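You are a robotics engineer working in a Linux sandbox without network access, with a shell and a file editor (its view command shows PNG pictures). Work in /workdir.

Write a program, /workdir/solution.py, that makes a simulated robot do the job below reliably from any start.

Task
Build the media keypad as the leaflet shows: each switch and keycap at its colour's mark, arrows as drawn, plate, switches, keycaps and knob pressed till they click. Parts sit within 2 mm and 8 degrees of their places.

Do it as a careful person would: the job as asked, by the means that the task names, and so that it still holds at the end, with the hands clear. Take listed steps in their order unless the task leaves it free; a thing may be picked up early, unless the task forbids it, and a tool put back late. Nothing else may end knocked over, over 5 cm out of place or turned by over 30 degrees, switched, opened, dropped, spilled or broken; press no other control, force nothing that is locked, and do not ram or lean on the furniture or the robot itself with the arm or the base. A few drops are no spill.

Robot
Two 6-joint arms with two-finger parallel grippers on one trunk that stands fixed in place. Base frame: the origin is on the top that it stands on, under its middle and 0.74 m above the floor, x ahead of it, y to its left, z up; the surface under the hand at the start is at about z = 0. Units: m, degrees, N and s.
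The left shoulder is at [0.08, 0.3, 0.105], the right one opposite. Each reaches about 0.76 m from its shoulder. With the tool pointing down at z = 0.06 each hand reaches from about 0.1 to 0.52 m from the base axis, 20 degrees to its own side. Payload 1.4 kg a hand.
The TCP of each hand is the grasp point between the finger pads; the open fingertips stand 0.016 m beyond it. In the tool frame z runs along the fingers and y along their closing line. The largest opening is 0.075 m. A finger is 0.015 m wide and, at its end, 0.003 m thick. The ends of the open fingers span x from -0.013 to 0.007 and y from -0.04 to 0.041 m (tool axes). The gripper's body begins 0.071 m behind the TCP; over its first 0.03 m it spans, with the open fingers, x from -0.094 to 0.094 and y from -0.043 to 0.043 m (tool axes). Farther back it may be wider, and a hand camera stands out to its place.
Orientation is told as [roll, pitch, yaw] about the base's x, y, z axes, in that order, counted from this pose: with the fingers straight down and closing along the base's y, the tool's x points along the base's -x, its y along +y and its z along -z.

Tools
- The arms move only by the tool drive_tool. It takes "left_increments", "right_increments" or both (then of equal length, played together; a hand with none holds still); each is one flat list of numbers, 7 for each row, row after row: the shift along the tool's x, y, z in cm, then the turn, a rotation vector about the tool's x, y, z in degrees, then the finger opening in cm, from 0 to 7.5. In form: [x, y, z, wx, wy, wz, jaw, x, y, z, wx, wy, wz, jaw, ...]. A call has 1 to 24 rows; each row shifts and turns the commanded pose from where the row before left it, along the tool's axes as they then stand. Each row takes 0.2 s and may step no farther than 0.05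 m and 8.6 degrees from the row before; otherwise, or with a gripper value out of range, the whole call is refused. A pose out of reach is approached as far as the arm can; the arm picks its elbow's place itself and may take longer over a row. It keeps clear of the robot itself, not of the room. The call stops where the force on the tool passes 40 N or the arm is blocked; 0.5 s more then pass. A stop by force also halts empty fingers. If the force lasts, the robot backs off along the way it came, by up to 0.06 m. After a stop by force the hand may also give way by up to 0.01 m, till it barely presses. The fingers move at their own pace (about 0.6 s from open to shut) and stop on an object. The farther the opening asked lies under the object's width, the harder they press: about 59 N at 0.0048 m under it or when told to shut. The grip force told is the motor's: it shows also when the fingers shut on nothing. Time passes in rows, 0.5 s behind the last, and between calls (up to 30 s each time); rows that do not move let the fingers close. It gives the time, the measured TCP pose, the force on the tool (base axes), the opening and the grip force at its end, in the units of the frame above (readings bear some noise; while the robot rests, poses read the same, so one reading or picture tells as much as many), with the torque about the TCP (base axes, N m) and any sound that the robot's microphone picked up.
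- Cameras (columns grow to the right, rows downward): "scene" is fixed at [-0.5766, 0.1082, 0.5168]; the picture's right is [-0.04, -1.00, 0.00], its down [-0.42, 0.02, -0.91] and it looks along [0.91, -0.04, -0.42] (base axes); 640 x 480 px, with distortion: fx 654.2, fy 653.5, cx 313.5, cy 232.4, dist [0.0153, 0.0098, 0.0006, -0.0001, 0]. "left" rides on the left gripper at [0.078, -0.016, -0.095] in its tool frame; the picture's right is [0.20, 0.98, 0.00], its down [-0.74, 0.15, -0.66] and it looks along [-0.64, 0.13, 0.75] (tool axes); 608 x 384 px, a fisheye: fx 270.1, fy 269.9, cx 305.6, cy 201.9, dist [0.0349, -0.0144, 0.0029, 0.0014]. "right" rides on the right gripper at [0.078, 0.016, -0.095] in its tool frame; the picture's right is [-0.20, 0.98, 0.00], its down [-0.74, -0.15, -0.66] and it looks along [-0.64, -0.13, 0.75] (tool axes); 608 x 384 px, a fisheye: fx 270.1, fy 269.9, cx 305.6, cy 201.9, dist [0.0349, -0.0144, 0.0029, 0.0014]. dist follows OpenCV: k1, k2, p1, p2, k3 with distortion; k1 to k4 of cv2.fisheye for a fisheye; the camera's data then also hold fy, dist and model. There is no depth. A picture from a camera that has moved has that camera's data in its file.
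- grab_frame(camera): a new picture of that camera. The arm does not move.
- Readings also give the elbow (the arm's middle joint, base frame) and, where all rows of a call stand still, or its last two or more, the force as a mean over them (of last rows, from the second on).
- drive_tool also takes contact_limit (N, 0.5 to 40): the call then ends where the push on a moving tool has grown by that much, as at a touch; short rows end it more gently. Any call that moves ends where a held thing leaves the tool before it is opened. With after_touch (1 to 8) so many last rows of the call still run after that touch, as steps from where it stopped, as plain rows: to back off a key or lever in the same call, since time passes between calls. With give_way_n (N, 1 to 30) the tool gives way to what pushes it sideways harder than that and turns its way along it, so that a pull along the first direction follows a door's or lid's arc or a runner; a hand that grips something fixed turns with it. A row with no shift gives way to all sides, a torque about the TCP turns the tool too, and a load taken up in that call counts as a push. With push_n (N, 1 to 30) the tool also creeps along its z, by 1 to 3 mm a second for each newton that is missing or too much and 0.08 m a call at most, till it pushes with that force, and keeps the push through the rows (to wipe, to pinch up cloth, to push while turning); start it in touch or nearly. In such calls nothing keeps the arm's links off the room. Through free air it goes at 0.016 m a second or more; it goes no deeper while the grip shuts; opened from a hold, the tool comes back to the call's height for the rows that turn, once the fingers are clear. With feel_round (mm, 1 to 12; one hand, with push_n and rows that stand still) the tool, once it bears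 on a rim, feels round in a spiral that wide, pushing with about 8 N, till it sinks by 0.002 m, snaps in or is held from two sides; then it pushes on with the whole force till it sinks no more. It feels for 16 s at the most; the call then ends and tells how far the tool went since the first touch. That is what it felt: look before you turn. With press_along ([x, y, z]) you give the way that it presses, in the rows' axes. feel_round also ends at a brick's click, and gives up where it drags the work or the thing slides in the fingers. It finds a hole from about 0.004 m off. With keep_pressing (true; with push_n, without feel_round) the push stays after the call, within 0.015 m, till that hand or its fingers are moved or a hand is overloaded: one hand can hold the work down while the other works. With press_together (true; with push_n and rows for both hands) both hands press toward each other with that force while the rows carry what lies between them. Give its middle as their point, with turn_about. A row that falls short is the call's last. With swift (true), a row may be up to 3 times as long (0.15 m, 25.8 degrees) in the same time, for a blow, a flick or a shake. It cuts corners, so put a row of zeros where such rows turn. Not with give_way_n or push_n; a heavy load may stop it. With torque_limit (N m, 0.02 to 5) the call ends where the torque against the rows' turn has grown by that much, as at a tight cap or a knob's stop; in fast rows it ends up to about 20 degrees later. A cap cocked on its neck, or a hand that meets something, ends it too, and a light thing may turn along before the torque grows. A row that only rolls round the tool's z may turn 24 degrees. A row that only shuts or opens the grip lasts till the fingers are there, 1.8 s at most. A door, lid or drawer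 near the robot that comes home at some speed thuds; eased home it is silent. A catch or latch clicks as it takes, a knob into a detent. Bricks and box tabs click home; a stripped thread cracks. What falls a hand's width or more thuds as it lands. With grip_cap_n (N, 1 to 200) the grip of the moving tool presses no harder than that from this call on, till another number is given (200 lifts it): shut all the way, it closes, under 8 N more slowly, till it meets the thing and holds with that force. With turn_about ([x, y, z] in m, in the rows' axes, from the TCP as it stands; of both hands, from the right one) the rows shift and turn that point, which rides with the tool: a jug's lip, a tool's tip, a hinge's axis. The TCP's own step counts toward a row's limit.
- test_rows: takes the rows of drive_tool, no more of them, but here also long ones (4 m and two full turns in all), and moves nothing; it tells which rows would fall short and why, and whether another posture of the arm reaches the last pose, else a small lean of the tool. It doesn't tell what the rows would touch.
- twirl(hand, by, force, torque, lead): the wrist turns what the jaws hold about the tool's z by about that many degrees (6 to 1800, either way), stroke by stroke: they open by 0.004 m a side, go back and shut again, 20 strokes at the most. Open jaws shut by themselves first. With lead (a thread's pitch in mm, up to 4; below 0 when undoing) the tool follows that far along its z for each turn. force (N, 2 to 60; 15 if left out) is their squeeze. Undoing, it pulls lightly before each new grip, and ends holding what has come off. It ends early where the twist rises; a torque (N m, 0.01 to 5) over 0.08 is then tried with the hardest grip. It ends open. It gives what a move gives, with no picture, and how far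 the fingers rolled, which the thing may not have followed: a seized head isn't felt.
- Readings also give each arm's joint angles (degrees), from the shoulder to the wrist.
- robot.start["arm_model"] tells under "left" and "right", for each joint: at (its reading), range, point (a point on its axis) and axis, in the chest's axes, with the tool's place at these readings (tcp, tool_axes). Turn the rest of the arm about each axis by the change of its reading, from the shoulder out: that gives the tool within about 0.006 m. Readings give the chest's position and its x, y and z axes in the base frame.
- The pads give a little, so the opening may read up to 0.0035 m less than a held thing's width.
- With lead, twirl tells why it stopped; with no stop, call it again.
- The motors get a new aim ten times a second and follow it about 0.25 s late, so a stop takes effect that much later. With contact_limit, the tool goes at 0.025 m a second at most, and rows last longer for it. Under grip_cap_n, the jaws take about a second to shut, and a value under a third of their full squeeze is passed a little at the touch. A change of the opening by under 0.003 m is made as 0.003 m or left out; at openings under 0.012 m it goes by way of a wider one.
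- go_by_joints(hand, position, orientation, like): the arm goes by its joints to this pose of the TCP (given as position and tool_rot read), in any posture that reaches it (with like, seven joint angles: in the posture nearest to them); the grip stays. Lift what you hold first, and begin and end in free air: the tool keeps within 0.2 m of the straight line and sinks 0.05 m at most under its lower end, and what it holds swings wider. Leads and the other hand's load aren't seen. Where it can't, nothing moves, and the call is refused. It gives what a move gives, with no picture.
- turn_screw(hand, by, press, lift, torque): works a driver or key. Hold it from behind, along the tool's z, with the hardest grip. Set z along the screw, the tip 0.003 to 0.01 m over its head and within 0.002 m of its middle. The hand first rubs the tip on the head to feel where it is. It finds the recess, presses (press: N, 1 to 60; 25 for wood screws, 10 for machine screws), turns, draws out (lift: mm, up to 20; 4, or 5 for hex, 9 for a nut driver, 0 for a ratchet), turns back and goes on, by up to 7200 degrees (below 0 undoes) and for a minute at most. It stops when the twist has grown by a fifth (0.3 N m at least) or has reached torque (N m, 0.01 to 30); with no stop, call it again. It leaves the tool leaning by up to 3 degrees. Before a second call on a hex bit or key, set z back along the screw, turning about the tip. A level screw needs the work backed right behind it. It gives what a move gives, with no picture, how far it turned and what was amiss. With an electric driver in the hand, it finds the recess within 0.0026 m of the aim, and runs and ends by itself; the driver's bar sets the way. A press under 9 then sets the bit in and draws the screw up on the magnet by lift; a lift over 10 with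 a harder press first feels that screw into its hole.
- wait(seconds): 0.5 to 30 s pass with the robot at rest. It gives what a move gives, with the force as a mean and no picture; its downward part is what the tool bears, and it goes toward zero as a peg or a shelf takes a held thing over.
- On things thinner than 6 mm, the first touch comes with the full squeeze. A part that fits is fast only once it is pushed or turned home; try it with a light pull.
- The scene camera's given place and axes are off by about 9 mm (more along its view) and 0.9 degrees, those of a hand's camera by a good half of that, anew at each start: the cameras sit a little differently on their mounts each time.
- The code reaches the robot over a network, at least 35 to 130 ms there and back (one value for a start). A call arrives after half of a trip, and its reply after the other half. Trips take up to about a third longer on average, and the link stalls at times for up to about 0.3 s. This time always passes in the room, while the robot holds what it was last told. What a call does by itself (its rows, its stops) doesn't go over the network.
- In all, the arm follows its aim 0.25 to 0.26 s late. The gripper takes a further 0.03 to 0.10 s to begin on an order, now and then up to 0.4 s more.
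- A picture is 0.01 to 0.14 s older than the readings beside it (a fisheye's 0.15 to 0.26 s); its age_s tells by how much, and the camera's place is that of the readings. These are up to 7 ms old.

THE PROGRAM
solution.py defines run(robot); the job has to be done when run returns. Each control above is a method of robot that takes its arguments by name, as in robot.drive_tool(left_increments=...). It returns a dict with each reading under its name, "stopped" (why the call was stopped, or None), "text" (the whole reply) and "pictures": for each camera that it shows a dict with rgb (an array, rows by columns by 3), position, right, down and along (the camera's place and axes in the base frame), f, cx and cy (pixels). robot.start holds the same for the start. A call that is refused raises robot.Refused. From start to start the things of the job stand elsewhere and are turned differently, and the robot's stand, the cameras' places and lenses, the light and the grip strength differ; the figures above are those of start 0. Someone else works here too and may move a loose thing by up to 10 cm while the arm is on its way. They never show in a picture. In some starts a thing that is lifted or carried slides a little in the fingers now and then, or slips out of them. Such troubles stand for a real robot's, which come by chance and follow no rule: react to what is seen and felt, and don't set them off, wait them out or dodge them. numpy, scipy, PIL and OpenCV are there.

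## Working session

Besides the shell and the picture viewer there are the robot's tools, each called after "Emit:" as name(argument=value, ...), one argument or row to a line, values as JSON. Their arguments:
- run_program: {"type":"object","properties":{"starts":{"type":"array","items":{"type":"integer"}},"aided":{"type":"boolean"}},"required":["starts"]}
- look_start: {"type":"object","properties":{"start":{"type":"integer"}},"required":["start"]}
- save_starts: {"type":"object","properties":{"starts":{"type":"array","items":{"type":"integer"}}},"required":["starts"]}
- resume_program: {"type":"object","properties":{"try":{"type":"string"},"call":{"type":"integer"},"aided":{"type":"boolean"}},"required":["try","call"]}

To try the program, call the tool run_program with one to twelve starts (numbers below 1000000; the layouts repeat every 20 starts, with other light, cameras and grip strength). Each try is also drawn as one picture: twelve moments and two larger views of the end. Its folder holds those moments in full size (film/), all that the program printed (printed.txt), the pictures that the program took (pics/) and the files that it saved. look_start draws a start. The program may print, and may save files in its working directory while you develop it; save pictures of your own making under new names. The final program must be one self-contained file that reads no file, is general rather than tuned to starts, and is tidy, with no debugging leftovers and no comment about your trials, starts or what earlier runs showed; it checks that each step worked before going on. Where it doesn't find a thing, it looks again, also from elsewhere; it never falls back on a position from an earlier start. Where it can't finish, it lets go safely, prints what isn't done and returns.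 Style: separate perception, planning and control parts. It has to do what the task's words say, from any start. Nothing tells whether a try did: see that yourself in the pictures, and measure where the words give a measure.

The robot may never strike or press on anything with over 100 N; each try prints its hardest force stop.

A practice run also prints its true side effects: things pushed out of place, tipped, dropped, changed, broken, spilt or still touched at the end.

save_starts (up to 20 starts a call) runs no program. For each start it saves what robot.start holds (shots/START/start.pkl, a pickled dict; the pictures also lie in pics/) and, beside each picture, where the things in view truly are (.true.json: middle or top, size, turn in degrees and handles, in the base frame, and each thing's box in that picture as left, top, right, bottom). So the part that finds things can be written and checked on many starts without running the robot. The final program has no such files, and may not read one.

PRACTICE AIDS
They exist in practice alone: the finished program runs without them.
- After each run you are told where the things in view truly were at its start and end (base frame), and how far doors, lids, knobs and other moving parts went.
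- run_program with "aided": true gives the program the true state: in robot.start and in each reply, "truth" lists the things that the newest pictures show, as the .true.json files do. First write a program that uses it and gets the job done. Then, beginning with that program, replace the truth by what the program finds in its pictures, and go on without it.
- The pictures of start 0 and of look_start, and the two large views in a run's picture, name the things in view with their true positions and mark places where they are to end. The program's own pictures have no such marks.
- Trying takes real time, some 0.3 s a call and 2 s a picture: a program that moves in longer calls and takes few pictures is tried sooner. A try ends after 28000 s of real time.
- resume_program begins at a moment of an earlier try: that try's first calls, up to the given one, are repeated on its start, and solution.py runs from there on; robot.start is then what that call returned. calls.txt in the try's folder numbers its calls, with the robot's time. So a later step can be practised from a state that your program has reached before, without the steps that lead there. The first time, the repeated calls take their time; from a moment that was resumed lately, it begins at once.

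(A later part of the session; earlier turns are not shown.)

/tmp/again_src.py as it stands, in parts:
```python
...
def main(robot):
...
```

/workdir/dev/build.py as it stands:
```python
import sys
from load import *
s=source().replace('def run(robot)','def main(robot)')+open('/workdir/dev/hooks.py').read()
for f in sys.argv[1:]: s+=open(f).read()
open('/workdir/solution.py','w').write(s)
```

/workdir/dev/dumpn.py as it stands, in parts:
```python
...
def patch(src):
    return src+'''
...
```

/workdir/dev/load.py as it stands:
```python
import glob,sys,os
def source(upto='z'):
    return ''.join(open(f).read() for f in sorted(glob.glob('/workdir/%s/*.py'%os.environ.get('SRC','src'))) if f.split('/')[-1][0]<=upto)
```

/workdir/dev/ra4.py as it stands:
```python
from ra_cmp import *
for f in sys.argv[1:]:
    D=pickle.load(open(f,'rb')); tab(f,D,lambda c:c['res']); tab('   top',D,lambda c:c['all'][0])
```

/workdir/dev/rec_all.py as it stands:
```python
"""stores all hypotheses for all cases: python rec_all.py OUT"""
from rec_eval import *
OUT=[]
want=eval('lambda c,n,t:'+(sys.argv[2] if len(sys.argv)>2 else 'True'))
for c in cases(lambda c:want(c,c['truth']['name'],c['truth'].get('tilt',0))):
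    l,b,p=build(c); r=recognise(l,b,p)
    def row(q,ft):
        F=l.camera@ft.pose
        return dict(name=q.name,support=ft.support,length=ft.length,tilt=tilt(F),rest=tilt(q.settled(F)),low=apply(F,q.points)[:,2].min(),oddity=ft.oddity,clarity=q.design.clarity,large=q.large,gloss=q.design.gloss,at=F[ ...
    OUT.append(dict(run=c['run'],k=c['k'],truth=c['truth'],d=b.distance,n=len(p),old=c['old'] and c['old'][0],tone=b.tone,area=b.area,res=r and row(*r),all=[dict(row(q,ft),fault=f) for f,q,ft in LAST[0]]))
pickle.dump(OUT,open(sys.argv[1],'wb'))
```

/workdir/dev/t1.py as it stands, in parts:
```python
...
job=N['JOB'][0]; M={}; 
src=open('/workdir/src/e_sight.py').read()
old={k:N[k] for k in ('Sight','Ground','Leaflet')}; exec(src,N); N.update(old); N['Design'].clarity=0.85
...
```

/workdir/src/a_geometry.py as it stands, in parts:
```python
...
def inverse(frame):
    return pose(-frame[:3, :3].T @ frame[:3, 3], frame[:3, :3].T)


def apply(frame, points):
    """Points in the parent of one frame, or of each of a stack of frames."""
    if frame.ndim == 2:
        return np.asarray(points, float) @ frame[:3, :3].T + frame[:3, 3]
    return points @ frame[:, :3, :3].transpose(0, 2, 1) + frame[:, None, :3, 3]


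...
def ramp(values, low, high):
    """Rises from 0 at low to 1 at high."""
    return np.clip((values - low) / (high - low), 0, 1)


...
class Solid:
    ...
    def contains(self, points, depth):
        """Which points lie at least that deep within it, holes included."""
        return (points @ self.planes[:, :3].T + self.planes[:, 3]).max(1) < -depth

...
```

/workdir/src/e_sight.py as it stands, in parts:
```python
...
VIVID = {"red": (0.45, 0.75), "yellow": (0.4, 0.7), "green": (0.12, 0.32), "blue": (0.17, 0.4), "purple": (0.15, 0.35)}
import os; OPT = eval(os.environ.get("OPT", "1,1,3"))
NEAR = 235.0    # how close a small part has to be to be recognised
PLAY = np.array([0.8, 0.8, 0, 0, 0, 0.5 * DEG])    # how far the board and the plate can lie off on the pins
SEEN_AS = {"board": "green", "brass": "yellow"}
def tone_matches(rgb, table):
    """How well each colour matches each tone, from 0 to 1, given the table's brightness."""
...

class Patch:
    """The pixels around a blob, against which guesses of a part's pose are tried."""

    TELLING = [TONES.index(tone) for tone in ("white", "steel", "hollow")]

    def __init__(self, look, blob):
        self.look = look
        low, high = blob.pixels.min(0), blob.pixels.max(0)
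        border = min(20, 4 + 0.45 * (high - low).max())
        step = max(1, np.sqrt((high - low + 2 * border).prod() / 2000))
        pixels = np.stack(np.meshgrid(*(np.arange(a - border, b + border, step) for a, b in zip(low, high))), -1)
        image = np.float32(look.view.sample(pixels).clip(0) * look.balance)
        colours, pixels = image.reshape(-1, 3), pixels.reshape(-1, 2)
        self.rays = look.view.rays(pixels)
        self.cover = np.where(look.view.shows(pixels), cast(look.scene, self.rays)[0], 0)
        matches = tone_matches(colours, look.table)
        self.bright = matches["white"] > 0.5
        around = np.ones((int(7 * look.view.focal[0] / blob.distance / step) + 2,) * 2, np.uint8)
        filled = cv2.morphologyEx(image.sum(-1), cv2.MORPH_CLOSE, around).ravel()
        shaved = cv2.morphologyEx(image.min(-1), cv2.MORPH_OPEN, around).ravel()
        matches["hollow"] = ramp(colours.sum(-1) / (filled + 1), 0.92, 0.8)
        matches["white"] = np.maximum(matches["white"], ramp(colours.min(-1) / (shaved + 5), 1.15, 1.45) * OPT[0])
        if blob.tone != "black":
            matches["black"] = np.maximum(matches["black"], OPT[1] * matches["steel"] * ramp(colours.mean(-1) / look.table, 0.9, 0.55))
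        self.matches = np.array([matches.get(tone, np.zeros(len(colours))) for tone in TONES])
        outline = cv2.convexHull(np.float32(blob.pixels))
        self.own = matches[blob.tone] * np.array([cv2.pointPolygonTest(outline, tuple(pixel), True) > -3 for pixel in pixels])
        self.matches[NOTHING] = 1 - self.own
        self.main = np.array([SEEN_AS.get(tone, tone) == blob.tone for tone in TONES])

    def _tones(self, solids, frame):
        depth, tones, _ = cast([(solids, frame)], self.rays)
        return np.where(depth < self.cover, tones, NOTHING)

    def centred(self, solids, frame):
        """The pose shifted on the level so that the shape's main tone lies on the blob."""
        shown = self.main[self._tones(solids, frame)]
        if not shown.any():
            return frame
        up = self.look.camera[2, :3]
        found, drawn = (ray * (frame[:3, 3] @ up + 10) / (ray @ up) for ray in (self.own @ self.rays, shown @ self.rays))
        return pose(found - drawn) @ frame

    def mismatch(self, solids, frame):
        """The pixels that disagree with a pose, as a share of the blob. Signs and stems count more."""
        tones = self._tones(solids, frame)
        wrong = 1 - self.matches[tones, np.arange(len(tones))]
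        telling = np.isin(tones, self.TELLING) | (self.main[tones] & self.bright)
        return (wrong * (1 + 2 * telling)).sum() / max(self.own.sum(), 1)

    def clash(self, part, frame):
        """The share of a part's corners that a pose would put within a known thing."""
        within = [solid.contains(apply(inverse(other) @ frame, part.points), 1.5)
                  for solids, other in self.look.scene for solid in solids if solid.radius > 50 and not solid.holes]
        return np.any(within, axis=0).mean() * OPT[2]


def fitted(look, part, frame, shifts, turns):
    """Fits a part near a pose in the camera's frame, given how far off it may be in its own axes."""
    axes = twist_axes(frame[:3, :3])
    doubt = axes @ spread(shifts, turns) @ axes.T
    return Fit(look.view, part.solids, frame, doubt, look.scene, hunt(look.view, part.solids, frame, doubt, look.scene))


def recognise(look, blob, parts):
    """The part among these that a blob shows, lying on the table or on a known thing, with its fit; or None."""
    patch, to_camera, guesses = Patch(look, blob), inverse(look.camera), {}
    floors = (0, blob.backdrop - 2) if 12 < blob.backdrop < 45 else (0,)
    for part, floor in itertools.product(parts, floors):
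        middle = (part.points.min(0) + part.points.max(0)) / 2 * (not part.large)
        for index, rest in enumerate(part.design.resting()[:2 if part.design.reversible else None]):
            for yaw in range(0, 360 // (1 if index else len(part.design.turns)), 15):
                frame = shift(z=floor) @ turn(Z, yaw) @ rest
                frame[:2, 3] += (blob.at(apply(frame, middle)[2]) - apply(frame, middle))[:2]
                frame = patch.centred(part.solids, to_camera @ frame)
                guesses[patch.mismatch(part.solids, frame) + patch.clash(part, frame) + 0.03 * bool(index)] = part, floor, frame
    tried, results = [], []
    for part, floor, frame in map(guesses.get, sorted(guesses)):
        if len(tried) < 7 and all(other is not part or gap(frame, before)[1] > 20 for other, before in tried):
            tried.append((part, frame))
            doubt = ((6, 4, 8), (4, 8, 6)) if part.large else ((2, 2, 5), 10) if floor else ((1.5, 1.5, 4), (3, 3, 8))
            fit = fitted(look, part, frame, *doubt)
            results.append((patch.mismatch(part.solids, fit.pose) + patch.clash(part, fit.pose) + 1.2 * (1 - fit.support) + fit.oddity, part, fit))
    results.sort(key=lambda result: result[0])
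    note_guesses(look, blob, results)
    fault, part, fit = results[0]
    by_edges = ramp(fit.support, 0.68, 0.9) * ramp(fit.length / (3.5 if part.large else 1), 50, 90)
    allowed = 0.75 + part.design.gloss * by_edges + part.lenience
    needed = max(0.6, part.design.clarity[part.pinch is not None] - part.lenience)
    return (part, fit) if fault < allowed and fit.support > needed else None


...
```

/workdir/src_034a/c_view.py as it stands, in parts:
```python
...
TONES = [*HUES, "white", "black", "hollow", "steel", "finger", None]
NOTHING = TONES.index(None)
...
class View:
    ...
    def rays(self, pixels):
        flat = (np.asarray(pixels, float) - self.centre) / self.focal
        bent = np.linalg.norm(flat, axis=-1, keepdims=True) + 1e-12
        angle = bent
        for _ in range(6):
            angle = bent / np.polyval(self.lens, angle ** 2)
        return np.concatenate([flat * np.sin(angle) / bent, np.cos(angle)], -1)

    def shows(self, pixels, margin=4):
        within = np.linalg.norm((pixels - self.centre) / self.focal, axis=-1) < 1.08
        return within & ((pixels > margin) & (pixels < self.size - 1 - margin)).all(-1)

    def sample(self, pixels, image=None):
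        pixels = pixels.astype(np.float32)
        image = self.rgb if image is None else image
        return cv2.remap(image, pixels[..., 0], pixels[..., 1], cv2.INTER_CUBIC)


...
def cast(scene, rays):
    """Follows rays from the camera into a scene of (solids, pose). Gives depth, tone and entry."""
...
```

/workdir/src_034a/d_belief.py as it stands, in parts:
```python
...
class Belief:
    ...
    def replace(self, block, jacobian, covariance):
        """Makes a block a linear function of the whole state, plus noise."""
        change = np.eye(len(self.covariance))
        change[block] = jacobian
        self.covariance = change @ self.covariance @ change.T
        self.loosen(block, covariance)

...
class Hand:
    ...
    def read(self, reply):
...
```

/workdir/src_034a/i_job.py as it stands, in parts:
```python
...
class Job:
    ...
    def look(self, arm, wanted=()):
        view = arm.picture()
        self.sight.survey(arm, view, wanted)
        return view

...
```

```bash
cd /workdir/dev; python - <<'EOF'
import re
p='/workdir/src/e_sight.py'; s=open(p).read()
a=s.index('class Patch:'); b=s.index('    def _tones(self, solids, frame):')
s=s[:a]+'''class Patch:
    """The pixels around a blob, against which guesses of a part's pose are tried."""

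    TELLING = [TONES.index(tone) for tone in ("white", "steel", "hollow")]

    def __init__(self, look, blob):
        self.look = look
        low, high = blob.pixels.min(0), blob.pixels.max(0)
        border = min(20, 4 + 0.45 * (high - low).max())
        step = max(1, np.sqrt((high - low + 2 * border).prod() / 2000))
        pixels = np.stack(np.meshgrid(*(np.arange(a - border, b + border, step) for a, b in zip(low, high))), -1)
        image = np.float32(look.view.sample(pixels).clip(0) * look.balance)
        pixels = pixels.reshape(-1, 2)
        self.rays = look.view.rays(pixels)
        self.cover = np.where(look.view.shows(pixels), cast(look.scene, self.rays)[0], 0)
        matches = tone_matches(image, look.table)
        self.bright = matches["white"].ravel() > 0.5
        if blob.tone != "black":
            self._allow_for_shade(matches, image, int(7 * look.view.focal[0] / blob.distance / step) + 2)
        self.matches = np.array([np.ravel(matches[tone]) if tone in matches else np.zeros(len(pixels)) for tone in TONES])
        outline = cv2.convexHull(np.float32(blob.pixels))
        within = [cv2.pointPolygonTest(outline, tuple(pixel), True) > -3 for pixel in pixels]
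        self.own = matches[blob.tone].ravel() * within
        self.matches[NOTHING] = 1 - self.own
        self.main = np.array([SEEN_AS.get(tone, tone) == blob.tone for tone in TONES])

    def _allow_for_shade(self, matches, image, size):
        """Tells sockets, signs and stems of that size by their surroundings, and lets a dark grey pass for black."""
        around, grey, least = np.ones((size, size), np.uint8), image.mean(-1), image.min(-1)
        matches["hollow"] = ramp(grey / (cv2.morphologyEx(grey, cv2.MORPH_CLOSE, around) + 0.3), 0.92, 0.8)
        stands_out = ramp(least / (cv2.morphologyEx(least, cv2.MORPH_OPEN, around) + 5), 1.15, 1.45)
        matches["white"] = np.maximum(matches["white"], stands_out)
        matches["black"] = matches["steel"] * ramp(grey / self.look.table, 0.9, 0.55)

'''+s[b:]
a=s.index('    def mismatch(self, solids, frame):'); b=s.index('def fitted(look, part')
s=s[:a]+'''    def mismatch(self, part, frame):
        """The pixels that disagree with a pose, as a share of the blob.

        Signs, sockets and stems count more, and so do corners that would lie within a known thing.
        """
        tones = self._tones(part.solids, frame)
        wrong = 1 - self.matches[tones, np.arange(len(tones))]
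        telling = np.isin(tones, self.TELLING) | (self.main[tones] & self.bright)
        buried = [solid.contains(apply(inverse(other) @ frame, part.points), 1.5)
                  for solids, other in self.look.scene[1:] for solid in solids if solid.radius > 50 and not solid.holes]
        return (wrong * (1 + 2 * telling)).sum() / max(self.own.sum(), 1) + 3 * np.any(buried, axis=0).mean()


'''+s[b:]
s=s.replace('import os; OPT = eval(os.environ.get("OPT", "1,1,3"))\n','')
s=s.replace('patch.mismatch(part.solids, frame) + patch.clash(part, frame)','patch.mismatch(part, frame)').replace('patch.mismatch(part.solids, fit.pose) + patch.clash(part, fit.pose)','patch.mismatch(part, fit.pose)')
s=s.replace('if fault < allowed and fit.support > needed else None','if fault < allowed and fit.support > needed and fit.length > 35 else None')
open(p,'w').write(s)
EOF
sed -i 's/"""Which points lie at least that deep within it, holes included."""/"""Which points lie at least that deep within its hull."""/' ../src/a_geometry.py
sed -n '/^def recognise(/,/^def arrow/p' ../src/e_sight.py
F="c['k']%3==0 or c['run'][:3]=='033' and c['k']%2==0"
(OMP_NUM_THREADS=1 python rec_all.py ro_x.pkl "$F" & CASES='ncases*.pkl' OMP_NUM_THREADS=1 python rec_all.py rn1.pkl; wait); python ra4.py ro_x.pkl; python ra3.py rn1.pkl | cut -c1-220
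```

```text
def recognise(look, blob, parts):
    """The part among these that a blob shows, lying on the table or on a known thing, with its fit; or None."""
    patch, to_camera, guesses = Patch(look, blob), inverse(look.camera), {}
    floors = (0, blob.backdrop - 2) if 12 < blob.backdrop < 45 else (0,)
    for part, floor in itertools.product(parts, floors):
        middle = (part.points.min(0) + part.points.max(0)) / 2 * (not part.large)
        for index, rest in enumerate(part.design.resting()[:2 if part.design.reversible else None]):
            for yaw in range(0, 360 // (1 if index else len(part.design.turns)), 15):
                frame = shift(z=floor) @ turn(Z, yaw) @ rest
                frame[:2, 3] += (blob.at(apply(frame, middle)[2]) - apply(frame, middle))[:2]
                frame = patch.centred(part.solids, to_camera @ frame)
                guesses[patch.mismatch(part, frame) + 0.03 * bool(index)] = part, floor, frame
    tried, results = [], []
    for part, floor, frame in map(guesses.get, sorted(guesses)):
        if len(tried) < 7 and all(other is not part or gap(frame, before)[1] > 20 for other, before in tried):
            tried.append((part, frame))
            doubt = ((6, 4, 8), (4, 8, 6)) if part.large else ((2, 2, 5), 10) if floor else ((1.5, 1.5, 4), (3, 3, 8))
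            fit = fitted(look, part, frame, *doubt)
            results.append((patch.mismatch(part, fit.pose) + 1.2 * (1 - fit.support) + fit.oddity, part, fit))
    results.sort(key=lambda result: result[0])
    note_guesses(look, blob, results)
    fault, part, fit = results[0]
    by_edges = ramp(fit.support, 0.68, 0.9) * ramp(fit.length / (3.5 if part.large else 1), 50, 90)
    allowed = 0.75 + part.design.gloss * by_edges + part.lenience
    needed = max(0.6, part.design.clarity[part.pinch is not None] - part.lenience)
    return (part, fit) if fault < allowed and fit.support > needed and fit.length > 35 else None


def arrow_scores(view, part, frame, others):
ro_x.pkl               keyU  38   1   0   0 | keyT  73   9   1   0 | swiU  33   5   0   0 | swiT 139  27   3   0 | knoU   5   1   0   0 | knoT   4   1   0   0
   top                 keyU  38   0   0   1 | keyT  80   0   3   0 | swiU  33   0   5   0 | swiT 159   0  10   0 | knoU   5   0   1   0 | knoT   5   0   0   0
160 117 no thing None blue key switch other d200 a109 swi 0.45 s0.95 L88 t2 z1; swi 0.62 s0.73 L102 t37 z-3; swi 0.83 s0.63 L95 t35 z-1; [284.  -4.   1.]
160 150 no thing None green key switch other d233 a232 swi 0.55 s0.89 L85 t1 z1; swi 0.61 s0.86 L91 t1 z1; swi 0.61 s0.85 L81 t1 z1; [188. -80.   1.]
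160 223 no thing None yellow keycap other d165 a319 key 0.30 s1.00 L152 t1 z2; key 0.30 s0.98 L171 t2 z3; key 0.61 s0.81 L158 t2 z2; [ 28. 104.   2.]
160 272 no thing None blue keycap other d160 a318 key 0.15 s1.00 L159 t0 z0; key 0.15 s1.00 L159 t0 z0; key 0.49 s0.83 L144 t6 z3; [ 157. -160.    0.]
164 59 no thing None red key switch other d189 a53 swi 0.73 s0.87 L45 t32 z-1; swi 0.88 s0.74 L42 t97 z0; swi 0.89 s0.75 L51 t28 z0; [186. 202.   0.]
166 148 purple keycap 0 purple key switch other d141 a109 swi 0.57 s0.85 L72 t7 z11; swi 0.61 s0.85 L72 t7 z11; swi 0.85 s0.77 L73 t6 z5; [172. 138.  12.]
166 255 no thing None blue keycap other d205 a202 key 0.79 s0.88 L105 t12 z11; key 0.94 s0.74 L103 t15 z6; key 0.98 s0.59 L97 t7 z3; [ 66. -93.  14.]
168 10 circuit board 17 circuit board wrong d273 a5875 boa 0.27 s0.93 L502 t19 z-3; boa 0.59 s0.79 L484 t15 z-16; boa 0.64 s0.95 L501 t19 z-3; [171.  62.   5.]
168 115 green keycap 0 green key switch none d187 a131 swi 0.64 s0.84 L29 t30 z2; swi 0.77 s0.80 L74 t4 z-0; swi 0.98 s0.61 L61 t74 z1; [ 237. -194.    3.]
177 45 yellow keycap 0 yellow keycap none d232 a253 key 1.21 s0.86 L108 t7 z2; key 1.22 s0.80 L104 t6 z-2; swi 1.30 s0.78 L92 t9 z8; [ 358. -129.    3.]
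177 117 blue key switc 0 blue keycap wrong d208 a140 swi 0.57 s0.86 L47 t34 z0; swi 0.71 s0.74 L78 t30 z2; swi 0.75 s0.79 L37 t5 z2; [360.  53.   2.]
178 19 circuit board 2 circuit board none d303 a4319 boa 1.15 s0.66 L441 t3 z2; boa 1.19 s0.70 L411 t12 z32; boa 1.19 s0.65 L474 t2 z-0; [118. 474.   4.]
178 145 no thing None red keycap other d168 a266 key 0.19 s0.97 L145 t1 z1; key 0.19 s0.97 L145 t1 z1; key 0.24 s0.98 L145 t1 z1; [225. 103.   1.]
178 145 no thing None purple keycap other d165 a280 key 0.23 s1.00 L135 t0 z1; key 0.23 s1.00 L135 t0 z1; key 0.45 s0.91 L152 t3 z1; [185.  42.   1.]
178 149 no thing None red key switch other d168 a149 swi 0.72 s0.87 L120 t1 z2; swi 0.73 s0.85 L120 t1 z2; swi 0.74 s0.86 L120 t2 z2; [434.   6.   2.]
178 149 no thing None green key switch other d165 a212 swi 0.35 s0.90 L127 t1 z2; swi 0.39 s0.88 L127 t1 z2; swi 0.50 s0.83 L126 t1 z1; [371.  -6.   2.]
178 309 no thing None green key switch other d181 a185 swi 0.35 s0.85 L104 t4 z0; swi 0.36 s0.87 L107 t4 z1; swi 0.43 s0.83 L104 t4 z0; [371.  -6.   0.]
178 329 no thing None green key switch other d179 a187 swi 0.24 s0.93 L105 t1 z1; swi 0.26 s0.92 L134 t2 z2; swi 0.29 s0.93 L106 t1 z1; [372.  -6.   1.]
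board  False none 1
board  True none 1
board  True ok 10
board  True wrong 1
keycap  False none 6
keycap  True none 2
keycap  True ok 48
keycap  True other 1
knob  False none 1
knob  True ok 12
switch  False none 14
switch  False ok 22
switch  True ok 105
switch  True wrong 1
thing black False none 244
thing blue False none 1
thing blue True other 3
thing green True other 4
thing purple True other 1
thing red False none 1
thing red True other 3
thing yellow True other 1
```

```bash
cd /workdir/dev; python build.py test_drag.py; rm -rf ../src_034; cp -r ../src ../src_034
```

```text
(no output)
```

Emit:
run_program(
  starts=[150,153],
  aided=true,
)

```text
start 150: the program ran to its end; ended at 2791 s after 2273 calls; force stops 0; side effects: none; picture: runs/034_start150/film.png
truly, at the start (base frame, m): keypad case middle [0.276, 0.043, 0.012], turned 15.0 degrees; circuit board middle [0.182, 0.32, 0.01], turned -97.0 degrees; switch plate middle [0.344, 0.234, 0.016], turned -92.0 degrees; red key switch middle [0.171, -0.257, 0.009], turned 42.0 degrees; yellow key switch middle [0.348, -0.131, 0.009], turned 49.0 degrees; green key switch middle [0.404, -0.272, 0.009], turned -177.0 degrees; blue key switch middle [0.3, -0.137, 0.014], turned -90.0 degrees; purple key switch middle [0.353, -0.199, 0.009], turned 27.0 degrees; red keycap middle [0.093, -0.001, 0.006], turned -49.0 degrees; yellow keycap middle [0.213, -0.13, 0.006], turned -68.0 degrees; green keycap middle [0.23, -0.053, 0.006], turned 108.0 degrees; blue keycap middle [0.245, -0.283, 0.006], turned 128.0 degrees; purple keycap middle [0.358, -0.093, 0.006], turned -159.0 degrees; volume knob middle [0.332, -0.048, 0.008], turned 159.0 degrees; plate rest middle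 [0.344, 0.234, 0.007], turned -92.0 degrees; board rest middle [0.254, 0.262, 0.007], turned -71.0 degrees
truly, at the end (base frame, m): keypad case middle [0.278, 0.041, 0.012], turned 12.0 degrees; circuit board middle [0.278, 0.042, 0.025], turned 12.0 degrees; switch plate middle [0.278, 0.041, 0.019], turned 12.0 degrees; red key switch middle [0.215, 0.028, 0.023], turned -167.0 degrees; yellow key switch middle [0.238, 0.033, 0.023], turned 102.0 degrees; green key switch middle [0.26, 0.038, 0.023], turned -79.0 degrees; blue key switch middle [0.283, 0.043, 0.023], turned -78.0 degrees; purple key switch middle [0.305, 0.047, 0.023], turned 103.0 degrees; red keycap middle [0.215, 0.028, 0.034], turned -79.0 degrees; yellow keycap middle [0.238, 0.033, 0.034], turned 11.0 degrees; green keycap middle [0.26, 0.038, 0.034], turned 13.0 degrees; blue keycap middle [0.283, 0.043, 0.034], turned 13.0 degrees; purple keycap middle [0.305, 0.047, 0.034], turned 102.0 degrees; volume knob middle [0.335, 0.054, 0.031], turned 19.0 degrees; board rest middle [0.254, 0.262, 0.007], turned -71.0 degrees; plate rest middle [0.344, 0.234, 0.007], turned -92.0 degrees
Trying again: the yellow key switch does not lie as it did.
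Trying again: the green key switch does not go in.
Trying again: the green key switch does not go in.
Trying again: the green key switch does not go in.
Trying again: the green key switch has turned in the fingers.
Trying again: the fingers did not close on the purple key switch as they should.
Trying again: the green keycap does not lie as it did.
The keypad is built.
cpu 289 calls 2274

start 153: the program ran to its end; ended at 3055 s after 2352 calls; force stops 0; side effects: none; picture: runs/034_start153/film.png
truly, at the start (base frame, m): keypad case middle [0.361, 0.101, 0.012], turned 105.0 degrees; circuit board middle [0.307, 0.351, 0.02], turned -18.0 degrees; switch plate middle [0.53, 0.216, 0.016], turned -111.0 degrees; red key switch middle [0.219, -0.082, 0.009], turned 66.0 degrees; yellow key switch middle [0.227, 0.096, 0.009], turned -82.0 degrees; green key switch middle [0.125, -0.063, 0.008], turned -7.0 degrees; blue key switch middle [0.27, -0.104, 0.009], turned 48.0 degrees; purple key switch middle [0.205, -0.002, 0.014], turned -136.0 degrees; red keycap middle [0.213, 0.165, 0.006], turned -36.0 degrees; yellow keycap middle [0.1, -0.077, 0.006], turned -132.0 degrees; green keycap middle [0.158, 0.099, 0.006], turned 179.0 degrees; blue keycap middle [0.097, 0.003, 0.006], turned -88.0 degrees; purple keycap middle [0.084, 0.145, 0.006], turned -122.0 degrees; volume knob middle [0.328, -0.045, 0.008], turned 166.0 degrees; board rest middle [0.37, 0.358, 0.007], turned -127.0 degrees; plate rest middle [0.53, 0.216, 0.007], turned -111.0 degrees
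truly, at the end (base frame, m): keypad case middle [0.352, 0.1, 0.012], turned 101.0 degrees; circuit board middle [0.352, 0.1, 0.025], turned 101.0 degrees; switch plate middle [0.352, 0.1, 0.019], turned 101.0 degrees; red key switch middle [0.365, 0.037, 0.023], turned 11.0 degrees; yellow key switch middle [0.36, 0.06, 0.023], turned 11.0 degrees; green key switch middle [0.356, 0.082, 0.023], turned -169.0 degrees; blue key switch middle [0.351, 0.105, 0.023], turned 11.0 degrees; purple key switch middle [0.347, 0.128, 0.023], turned 12.0 degrees; red keycap middle [0.365, 0.037, 0.034], turned 102.0 degrees; yellow keycap middle [0.36, 0.06, 0.034], turned 102.0 degrees; green keycap middle [0.356, 0.082, 0.034], turned 102.0 degrees; blue keycap middle [0.351, 0.105, 0.034], turned 101.0 degrees; purple keycap middle [0.347, 0.128, 0.034], turned -78.0 degrees; volume knob middle [0.341, 0.157, 0.031], turned -2.0 degrees; computer mouse middle [0.307, -0.386, 0.019], turned -120.0 degrees; board rest middle [0.37, 0.358, 0.007], turned -127.0 degrees
Trying again: the fingers did not close on the circuit board as they should.
Trying again: the hand does not get down to the green key switch.
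Trying again: the fingers did not close on the red keycap as they should.
Trying again: the fingers did not close on the red keycap as they should.
Trying again: the fingers did not close on the red keycap as they should.
Trying again: the fingers did not close on the red keycap as they should.
Trying again: the fingers did not close on the red keycap as they should.
Trying again: the green keycap does not lie as it did.
Trying again: the fingers did not close on the blue keycap as they should.
Trying again: the volume knob does not go in.
The keypad is built.
cpu 430 calls 2353
```

```bash
cd /workdir; grep -n "GRIP\|HITCH\|rescue\|leg \|FOUND\|HELD\|TRY\|DROPPED\|HERDED" runs/034_start150/notes.txt | grep "green key sw" | cut -c1-190 | head -90
```

```text
4:[3 5] FOUND green key switch [ 403.  -272.8    0.9] yaw 7 tilt 0 | true [ 404. -272.    9.] yaw -177 tilt 0
450:[455 592] leg green key switch right cost 2.96 2.1 tilt 0.0 to [256.35  42.12  15.8 ] SEAT
461:[468 609] GRIP green key switch 14.3 [-0.66  0.26 -0.11]
467:[471 611] HELD green key switch 14.3 [-1.  -0.3  0.   1.  -3.1 -0.1]
468:[471 611] leg green key switch right cost 1.37 0.0 tilt 3.21 to [256.47  42.16  15.77] SEAT
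480:[478 622] DROPPED green key switch 30.22
485:[481 624] FOUND green key switch [252.4  72.9  11.3] yaw -95 tilt 97 | true [254.  82.   8.] yaw 99 tilt 99
499:[492 638] FOUND green key switch [251.9  68.9  13. ] yaw -80 tilt 97 | true [254.  78.   8.] yaw 99 tilt 99
501:[492 638] HERDED green key switch [-17.1   35.52  10.62] 97.46
502:[492 638] leg green key switch left cost 27.49 4.62 tilt 60.0 to [250.   110.     1.03] STOPOVER
511:[508 663] GRIP green key switch 14.3 [0.32 0.12 0.12]
519:[511 666] HELD green key switch 14.3 [-0.7 -0.4  0.4  1.1 -2.3  0.8]
520:[511 666] leg green key switch left cost 23.48 0.0 tilt 62.35 to [250.   150.     1.03] STOPOVER
531:[523 684] leg green key switch left cost 7.68 1.23 tilt 15.0 to [256.77  42.    15.78] SEAT
539:[535 697] GRIP green key switch 14.3 [-0.02  0.26  0.07]
542:[538 699] HELD green key switch 14.3 [ 0.6 -0.2 -0.8  1.9  2.4 -0.3]
543:[538 699] leg green key switch left cost 5.36 0.0 tilt 12.72 to [256.8   41.9   15.69] SEAT
557:[552 715] TRY green key switch [0. 0.] True [-0.4  0.6  1.9  0.4  1.1 -0.1] F [0.3 1.2 0.6]
567:[569 733] TRY green key switch [0. 0.] True [-0.6  0.2  2.3  0.8  1.4 -0.3] F [-1.1  0.7  3.1]
575:[581 746] TRY green key switch [0.9 0. ] False [-1.3  0.7  3.4  0.5  0.8 -0.2] F [-0.4  1.1  3.2]
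580:[592 756] TRY green key switch [0.  0.9] False [ 0.2 -1.2  4.9  0.7  0.3  0.1] F [-1.   1.2  4. ]
588:[610 776] TRY green key switch [-0.9  0. ] False [1.1 0.8 4.8 0.9 0.6 0.1] F [-0.3  1.4  4. ]
594:[619 784] TRY green key switch [-0.  -0.9] True [-0.8  0.2  2.6  0.8  1.4  0.1] F [-2.3  2.4  3.6]
604:[636 800] TRY green key switch [1.4 0. ] False [-1.2  0.1  4.   0.4  0.3 -0.2] F [-0.8  1.7  1.8]
607:[643 808] TRY green key switch [0.7 1.2] False [-1.1 -0.2  3.7  1.2  1.5 -0.1] F [-1.1  1.6  3.3]
617:[659 824] TRY green key switch [-0.7  1.2] True [-0.1  0.1  1.9  1.   1.3  0. ] F [-1.3  0.7  1.6]
627:[672 836] TRY green key switch [-1.4  0. ] False [ 1.6  0.1  4.4  0.5  0.  -0.2] F [-1.9 -0.1  2.8]
632:[680 843] TRY green key switch [-0.7 -1.2] False [ 0.3  1.4  4.3  0.4  0.5 -0.1] F [0.6 0.3 3.7]
635:[686 849] TRY green key switch [ 0.7 -1.2] True [-0.4  0.   2.6 -0.1  0.6  0.4] F [-0.6  0.9  2.4]
641:[692 856] HITCH the green key switch does not go in
642:[692 856] leg green key switch left cost 19.4 0.0 tilt 10.2 to [300. -10.   0.] STOPOVER
657:[705 874] leg green key switch right cost 0.86 0.0 tilt 0.0 to [257.04  42.2   15.71] SEAT
671:[721 897] GRIP green key switch 14.3 [-0.63 -0.19 -0.65]
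678:[724 899] HELD green key switch 14.3 [-1.1 -0.4 -0.7  1.9 -1.6 -0.1]
679:[724 899] leg green key switch right cost 1.5 0.0 tilt 2.47 to [256.9   42.12  15.7 ] SEAT
696:[745 921] TRY green key switch [0. 0.] True [-0.2 -0.4  0.1 -1.   0.6  0.4] F [-0.8 -1.7  2. ]
707:[760 936] TRY green key switch [0. 0.] True [-0.8 -0.3  1.9 -1.   1.3 -0.1] F [-1.2 -1.2  1.7]
719:[780 955] TRY green key switch [0.9 0. ] False [ 0.5  1.5  5.4 -0.1  0.3 -0.3] F [-1.8 -1.9  2.3]
722:[791 967] TRY green key switch [0.  0.9] True [-1.2 -0.2  2.2 -0.3  0.4 -0.1] F [-1.7 -1.   0.5]
732:[806 982] TRY green key switch [-0.9  0. ] False [ 0.1 -0.7  5.6 -0.3  0.5 -0. ] F [-0.7 -0.9  4.4]
735:[813 990] TRY green key switch [-0.  -0.9] False [ 1.3  0.6  5.7  0.   0.5 -0.1] F [-2.1 -2.   1.6]
738:[824 1002] TRY green key switch [1.4 0. ] False [0.6 1.6 5.6 0.2 0.2 0.1] F [ 1.2 -0.1  2.9]
743:[836 1014] TRY green key switch [0.7 1.2] True [-1.3  0.1  2.3 -0.5  0.1  0.3] F [-2.  -3.9  1.3]
753:[855 1034] TRY green key switch [-0.7  1.2] False [-0.2 -0.4  5.8 -0.3 -0.2  0.3] F [ 0.  -0.5  3.9]
756:[861 1040] TRY green key switch [-1.4  0. ] False [ 0.3 -0.6  5.5  0.3  1.   0. ] F [-1.3 -2.1  2.2]
759:[869 1049] TRY green key switch [-0.7 -1.2] False [ 1.8 -0.1  5.6  0.5  0.7  0.2] F [-2.9 -3.5  2.2]
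762:[879 1060] TRY green key switch [ 0.7 -1.2] False [ 0.5 -0.   5.3 -0.6  1.2 -0. ] F [-1.5 -3.1  2.9]
768:[885 1066] HITCH the green key switch does not go in
769:[885 1066] leg green key switch right cost 19.21 0.0 tilt 2.4 to [300. -10.   0.] STOPOVER
782:[897 1082] leg green key switch left cost 0.89 0.0 tilt 0.0 to [256.75  42.13  15.73] SEAT
795:[913 1104] GRIP green key switch 14.3 [ 0.28  0.01 -0.53]
803:[916 1107] HELD green key switch 14.3 [-0.6  0.  -1.1 -0.  -3.1  0.4]
804:[916 1107] leg green key switch left cost 1.64 0.0 tilt 3.11 to [256.99  42.17  15.72] SEAT
818:[934 1128] TRY green key switch [0. 0.] True [ 0.4  0.1  0.7  0.9 -0.9  0. ] F [-0.8  1.5  2. ]
828:[948 1141] TRY green key switch [0. 0.] True [ 0.8  0.   1.5  0.9 -0.7 -0.2] F [-0.6  0.2  1.4]
838:[968 1162] TRY green key switch [0.9 0. ] False [ 1.5 -0.3  3.8  0.9 -0.3 -0.2] F [-1.3  2.8  3. ]
841:[980 1176] TRY green key switch [0.  0.9] True [ 0.9  0.4  1.8  0.9  0.3 -0. ] F [-0.8  1.5  1.5]
851:[995 1190] TRY green key switch [-0.9  0. ] False [-0.6 -1.   4.4  0.8 -0.5 -0.1] F [-2.3  1.6  3. ]
856:[1004 1198] TRY green key switch [-0.  -0.9] True [ 0.6  0.3  1.4  1.2  0.1 -0. ] F [-1.1  0.5  2.3]
864:[1016 1211] TRY green key switch [1.4 0. ] True [ 1.3  0.9  3.3  0.7  0.1 -0. ] F [-0.8  1.3  3.2]
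874:[1033 1228] TRY green key switch [0.7 1.2] False [1.1 1.3 4.7 0.7 0.  0.3] F [-0.9  1.1  4.2]
882:[1045 1240] TRY green key switch [-0.7  1.2] False [-0.3  2.3  4.9  0.9  0.2  0.2] F [-2.2  2.2  5.7]
887:[1055 1250] TRY green key switch [-1.4  0. ] False [-0.9 -0.   5.1  1.  -0.5  0.1] F [-0.7  1.2  4.3]
892:[1070 1265] TRY green key switch [-0.7 -1.2] False [ 0.3 -1.8  4.9  0.7  0.2  0.2] F [-2.5  0.9  4.1]
897:[1085 1280] TRY green key switch [ 0.7 -1.2] False [ 1.  -2.   4.7  0.5  0.1  0.1] F [-1.   0.5  4.2]
903:[1091 1287] HITCH the green key switch does not go in
904:[1091 1287] leg green key switch left cost 25.56 0.0 tilt 1.04 to [300. -10.   0.] STOPOVER
921:[1103 1302] leg green key switch left cost 7.24 0.47 tilt 15.0 to [257.42  42.04  15.73] SEAT
934:[1115 1316] GRIP green key switch 14.3 [-0.19 -0.15 -0.74]
943:[1118 1318] HELD green key switch 14.3 [-0.8  0.  -1.2  0.4 -3.9 -0.5]
944:[1118 1318] leg green key switch left cost 4.59 0.0 tilt 11.11 to [257.25  42.12  15.73] SEAT
958:[1137 1341] TRY green key switch [0. 0.] True [-0.2  0.3  2.5  0.8  1.3 -0.3] F [-1.   0.8  5. ]
967:[1154 1359] TRY green key switch [0. 0.] True [-0.1  0.2  2.3  0.3  2.2  0. ] F [-2.4  1.6  1.9]
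976:[1162 1366] HITCH the green key switch has turned in the fingers
977:[1162 1366] leg green key switch left cost 27.2 0.0 tilt 21.66 to [300. -10.   0.] STOPOVER
996:[1174 1382] leg green key switch right cost 7.89 0.03 tilt 0.0 to [256.94  42.08  15.7 ] SEAT
1009:[1189 1402] GRIP green key switch 14.3 [-0.13 -0.6  -0.4 ]
1015:[1192 1405] HELD green key switch 14.3 [ 0.4 -0.3 -0.   1.   0.5 -0.3]
1016:[1192 1405] leg green key switch right cost 8.25 0.0 tilt 1.12 to [256.86  42.06  15.71] SEAT
1033:[1217 1431] TRY green key switch [0. 0.] True [-0.  -0.6  1.  -0.4  0.9 -0.1] F [ 0.4 -0.1  0.8]
```

```bash
cd /workdir; grep -n "GRIP\|HITCH\|rescue\|leg \|FOUND\|HELD\|TRY\|DROPPED\|HERDED" runs/034_start153/notes.txt | grep "red keycap\|circuit" | cut -c1-190 | head -70
```

```text
2:[0 0] FOUND circuit board [322.4 347.2   5.1] yaw 163 tilt 11 | true [307. 351.  20.] yaw -18 tilt 7
35:[49 79] leg circuit board left cost 0.11 0.11 tilt 0.0 to [362.74 100.88  15.41] SEAT
48:[63 98] GRIP circuit board 0.0 [-0.88 -0.28 -0.08]
49:[65 100] HITCH the fingers did not close on the circuit board as they should
54:[69 105] FOUND circuit board [311.  350.3  10.5] yaw -19 tilt 7 | true [307. 351.  20.] yaw -18 tilt 7
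55:[69 105] leg circuit board left cost 1.2 0.11 tilt 0.0 to [362.35 100.93  15.4 ] SEAT
64:[83 123] GRIP circuit board 10.9 [ 0.27 -0.02 -0.4 ]
67:[86 126] HELD circuit board 10.9 [ 0.6 -0.2 -1.4  1.1 -0.3 -0.2]
68:[86 126] leg circuit board left cost 1.1 0.0 tilt 1.16 to [362.05 100.83  15.4 ] SEAT
77:[94 138] FOUND red keycap [214.5 167.    0.7] yaw 53 tilt 1 | true [213. 165.   6.] yaw -36 tilt 0
84:[107 155] TRY circuit board [0. 0.] True [ 0.2  1.1  0.2  1.6 -1.2  0.1] F [-3.8  2.7  1.6]
1070:[968 1241] leg red keycap left cost 0.24 0.0 tilt 0.0 to [365.27  38.6   30.52] SEAT
1081:[984 1259] GRIP red keycap 17.0 [0.22 0.28 0.26]
1088:[987 1261] HELD red keycap 17.0 [ 0.5 -0.  -0.2  0.2  2.4  0. ]
1089:[987 1261] leg red keycap left cost 0.78 0.0 tilt 2.44 to [365.33  38.57  30.52] SEAT
1094:[994 1271] DROPPED red keycap -28.2
1097:[997 1273] FOUND red keycap [437.2  43.8  12.8] yaw 79 tilt 102 | true [441.  50.   9.] yaw 175 tilt 102
1111:[1008 1289] FOUND red keycap [403.3  39.5   9. ] yaw 111 tilt 100 | true [402.  46.   9.] yaw 173 tilt 102
1113:[1008 1289] HERDED red keycap [-61.26 -38.06   7.48] 99.63
1114:[1008 1289] rescue red keycap left 7.65 88.63 18.24
1123:[1023 1308] GRIP red keycap 10.9 [ 0.03 -0.23  0.01]
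1124:[1025 1310] HITCH the fingers did not close on the red keycap as they should
1129:[1029 1315] FOUND red keycap [406.9  41.8  10. ] yaw 100 tilt 104 | true [405.  47.   9.] yaw -165 tilt 102
1131:[1029 1315] rescue red keycap left 9.11 88.96 18.13
1142:[1041 1329] GRIP red keycap 10.6 [-0.21  0.06 -1.67]
1143:[1043 1332] HITCH the fingers did not close on the red keycap as they should
1148:[1047 1336] FOUND red keycap [406.3  41.8  12.8] yaw 115 tilt 102 | true [404.  48.   9.] yaw -146 tilt 102
1151:[1047 1336] rescue red keycap left 10.12 88.85 20.49
1159:[1067 1361] GRIP red keycap 10.6 [-0.16 -0.19  0.93]
1160:[1069 1363] HITCH the fingers did not close on the red keycap as they should
1166:[1074 1372] FOUND red keycap [404.2  43.2  12.2] yaw 103 tilt 102 | true [404.  49.   9.] yaw -179 tilt 102
1169:[1074 1372] rescue red keycap left 12.97 88.61 17.5
1177:[1090 1393] GRIP red keycap 10.6 [1.25 0.74 0.86]
1178:[1092 1396] HITCH the fingers did not close on the red keycap as they should
1183:[1096 1402] FOUND red keycap [403.   47.   10.9] yaw 93 tilt 101 | true [404.  52.   9.] yaw 176 tilt 102
1186:[1096 1402] rescue red keycap right 13.99 88.57 18.27
1194:[1111 1424] GRIP red keycap 10.9 [-1.06 -0.69 -0.77]
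1195:[1113 1427] HITCH the fingers did not close on the red keycap as they should
1202:[1117 1432] FOUND red keycap [401.2  47.7  10.7] yaw 92 tilt 104 | true [399.  53.   9.] yaw -165 tilt 102
1204:[1117 1432] rescue red keycap left 15.17 88.93 14.6
1213:[1131 1452] GRIP red keycap 10.4 [-0.34  0.23  0.51]
1222:[1134 1454] HELD red keycap 10.4 [-0.2 -0.   0.3  0.1  0.1 -0. ]
1223:[1134 1454] leg red keycap left cost 44.17 0.0 tilt 103.68 to [300.     0.     9.81] STOPOVER
1240:[1147 1476] leg red keycap right cost 26.17 1.64 tilt 75.0 to [300.     0.     5.18] STOPOVER
1249:[1163 1500] GRIP red keycap 17.4 [-0.54  0.38  0.76]
1253:[1166 1503] HELD red keycap 17.4 [-0.9  0.1  0.6 -1.6 -1.7  0.2]
1254:[1166 1503] leg red keycap right cost 25.14 0.0 tilt 73.31 to [300.     0.     5.18] STOPOVER
1263:[1177 1521] leg red keycap left cost 0.26 0.0 tilt 0.0 to [366.14  38.6   30.64] SEAT
1274:[1192 1541] GRIP red keycap 17.3 [ 0.25 -0.02 -0.2 ]
1280:[1195 1543] HELD red keycap 17.3 [ 1.  -0.  -0.9  0.2  2.6  0.1]
1281:[1195 1543] leg red keycap left cost 1.09 0.0 tilt 2.65 to [365.93  38.43  30.63] SEAT
1290:[1207 1556] TRY red keycap [0. 0.] True [ 0.3  0.6  0.4  0.4 -0.3 -0.1] F [-2.  0.  1.]
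```

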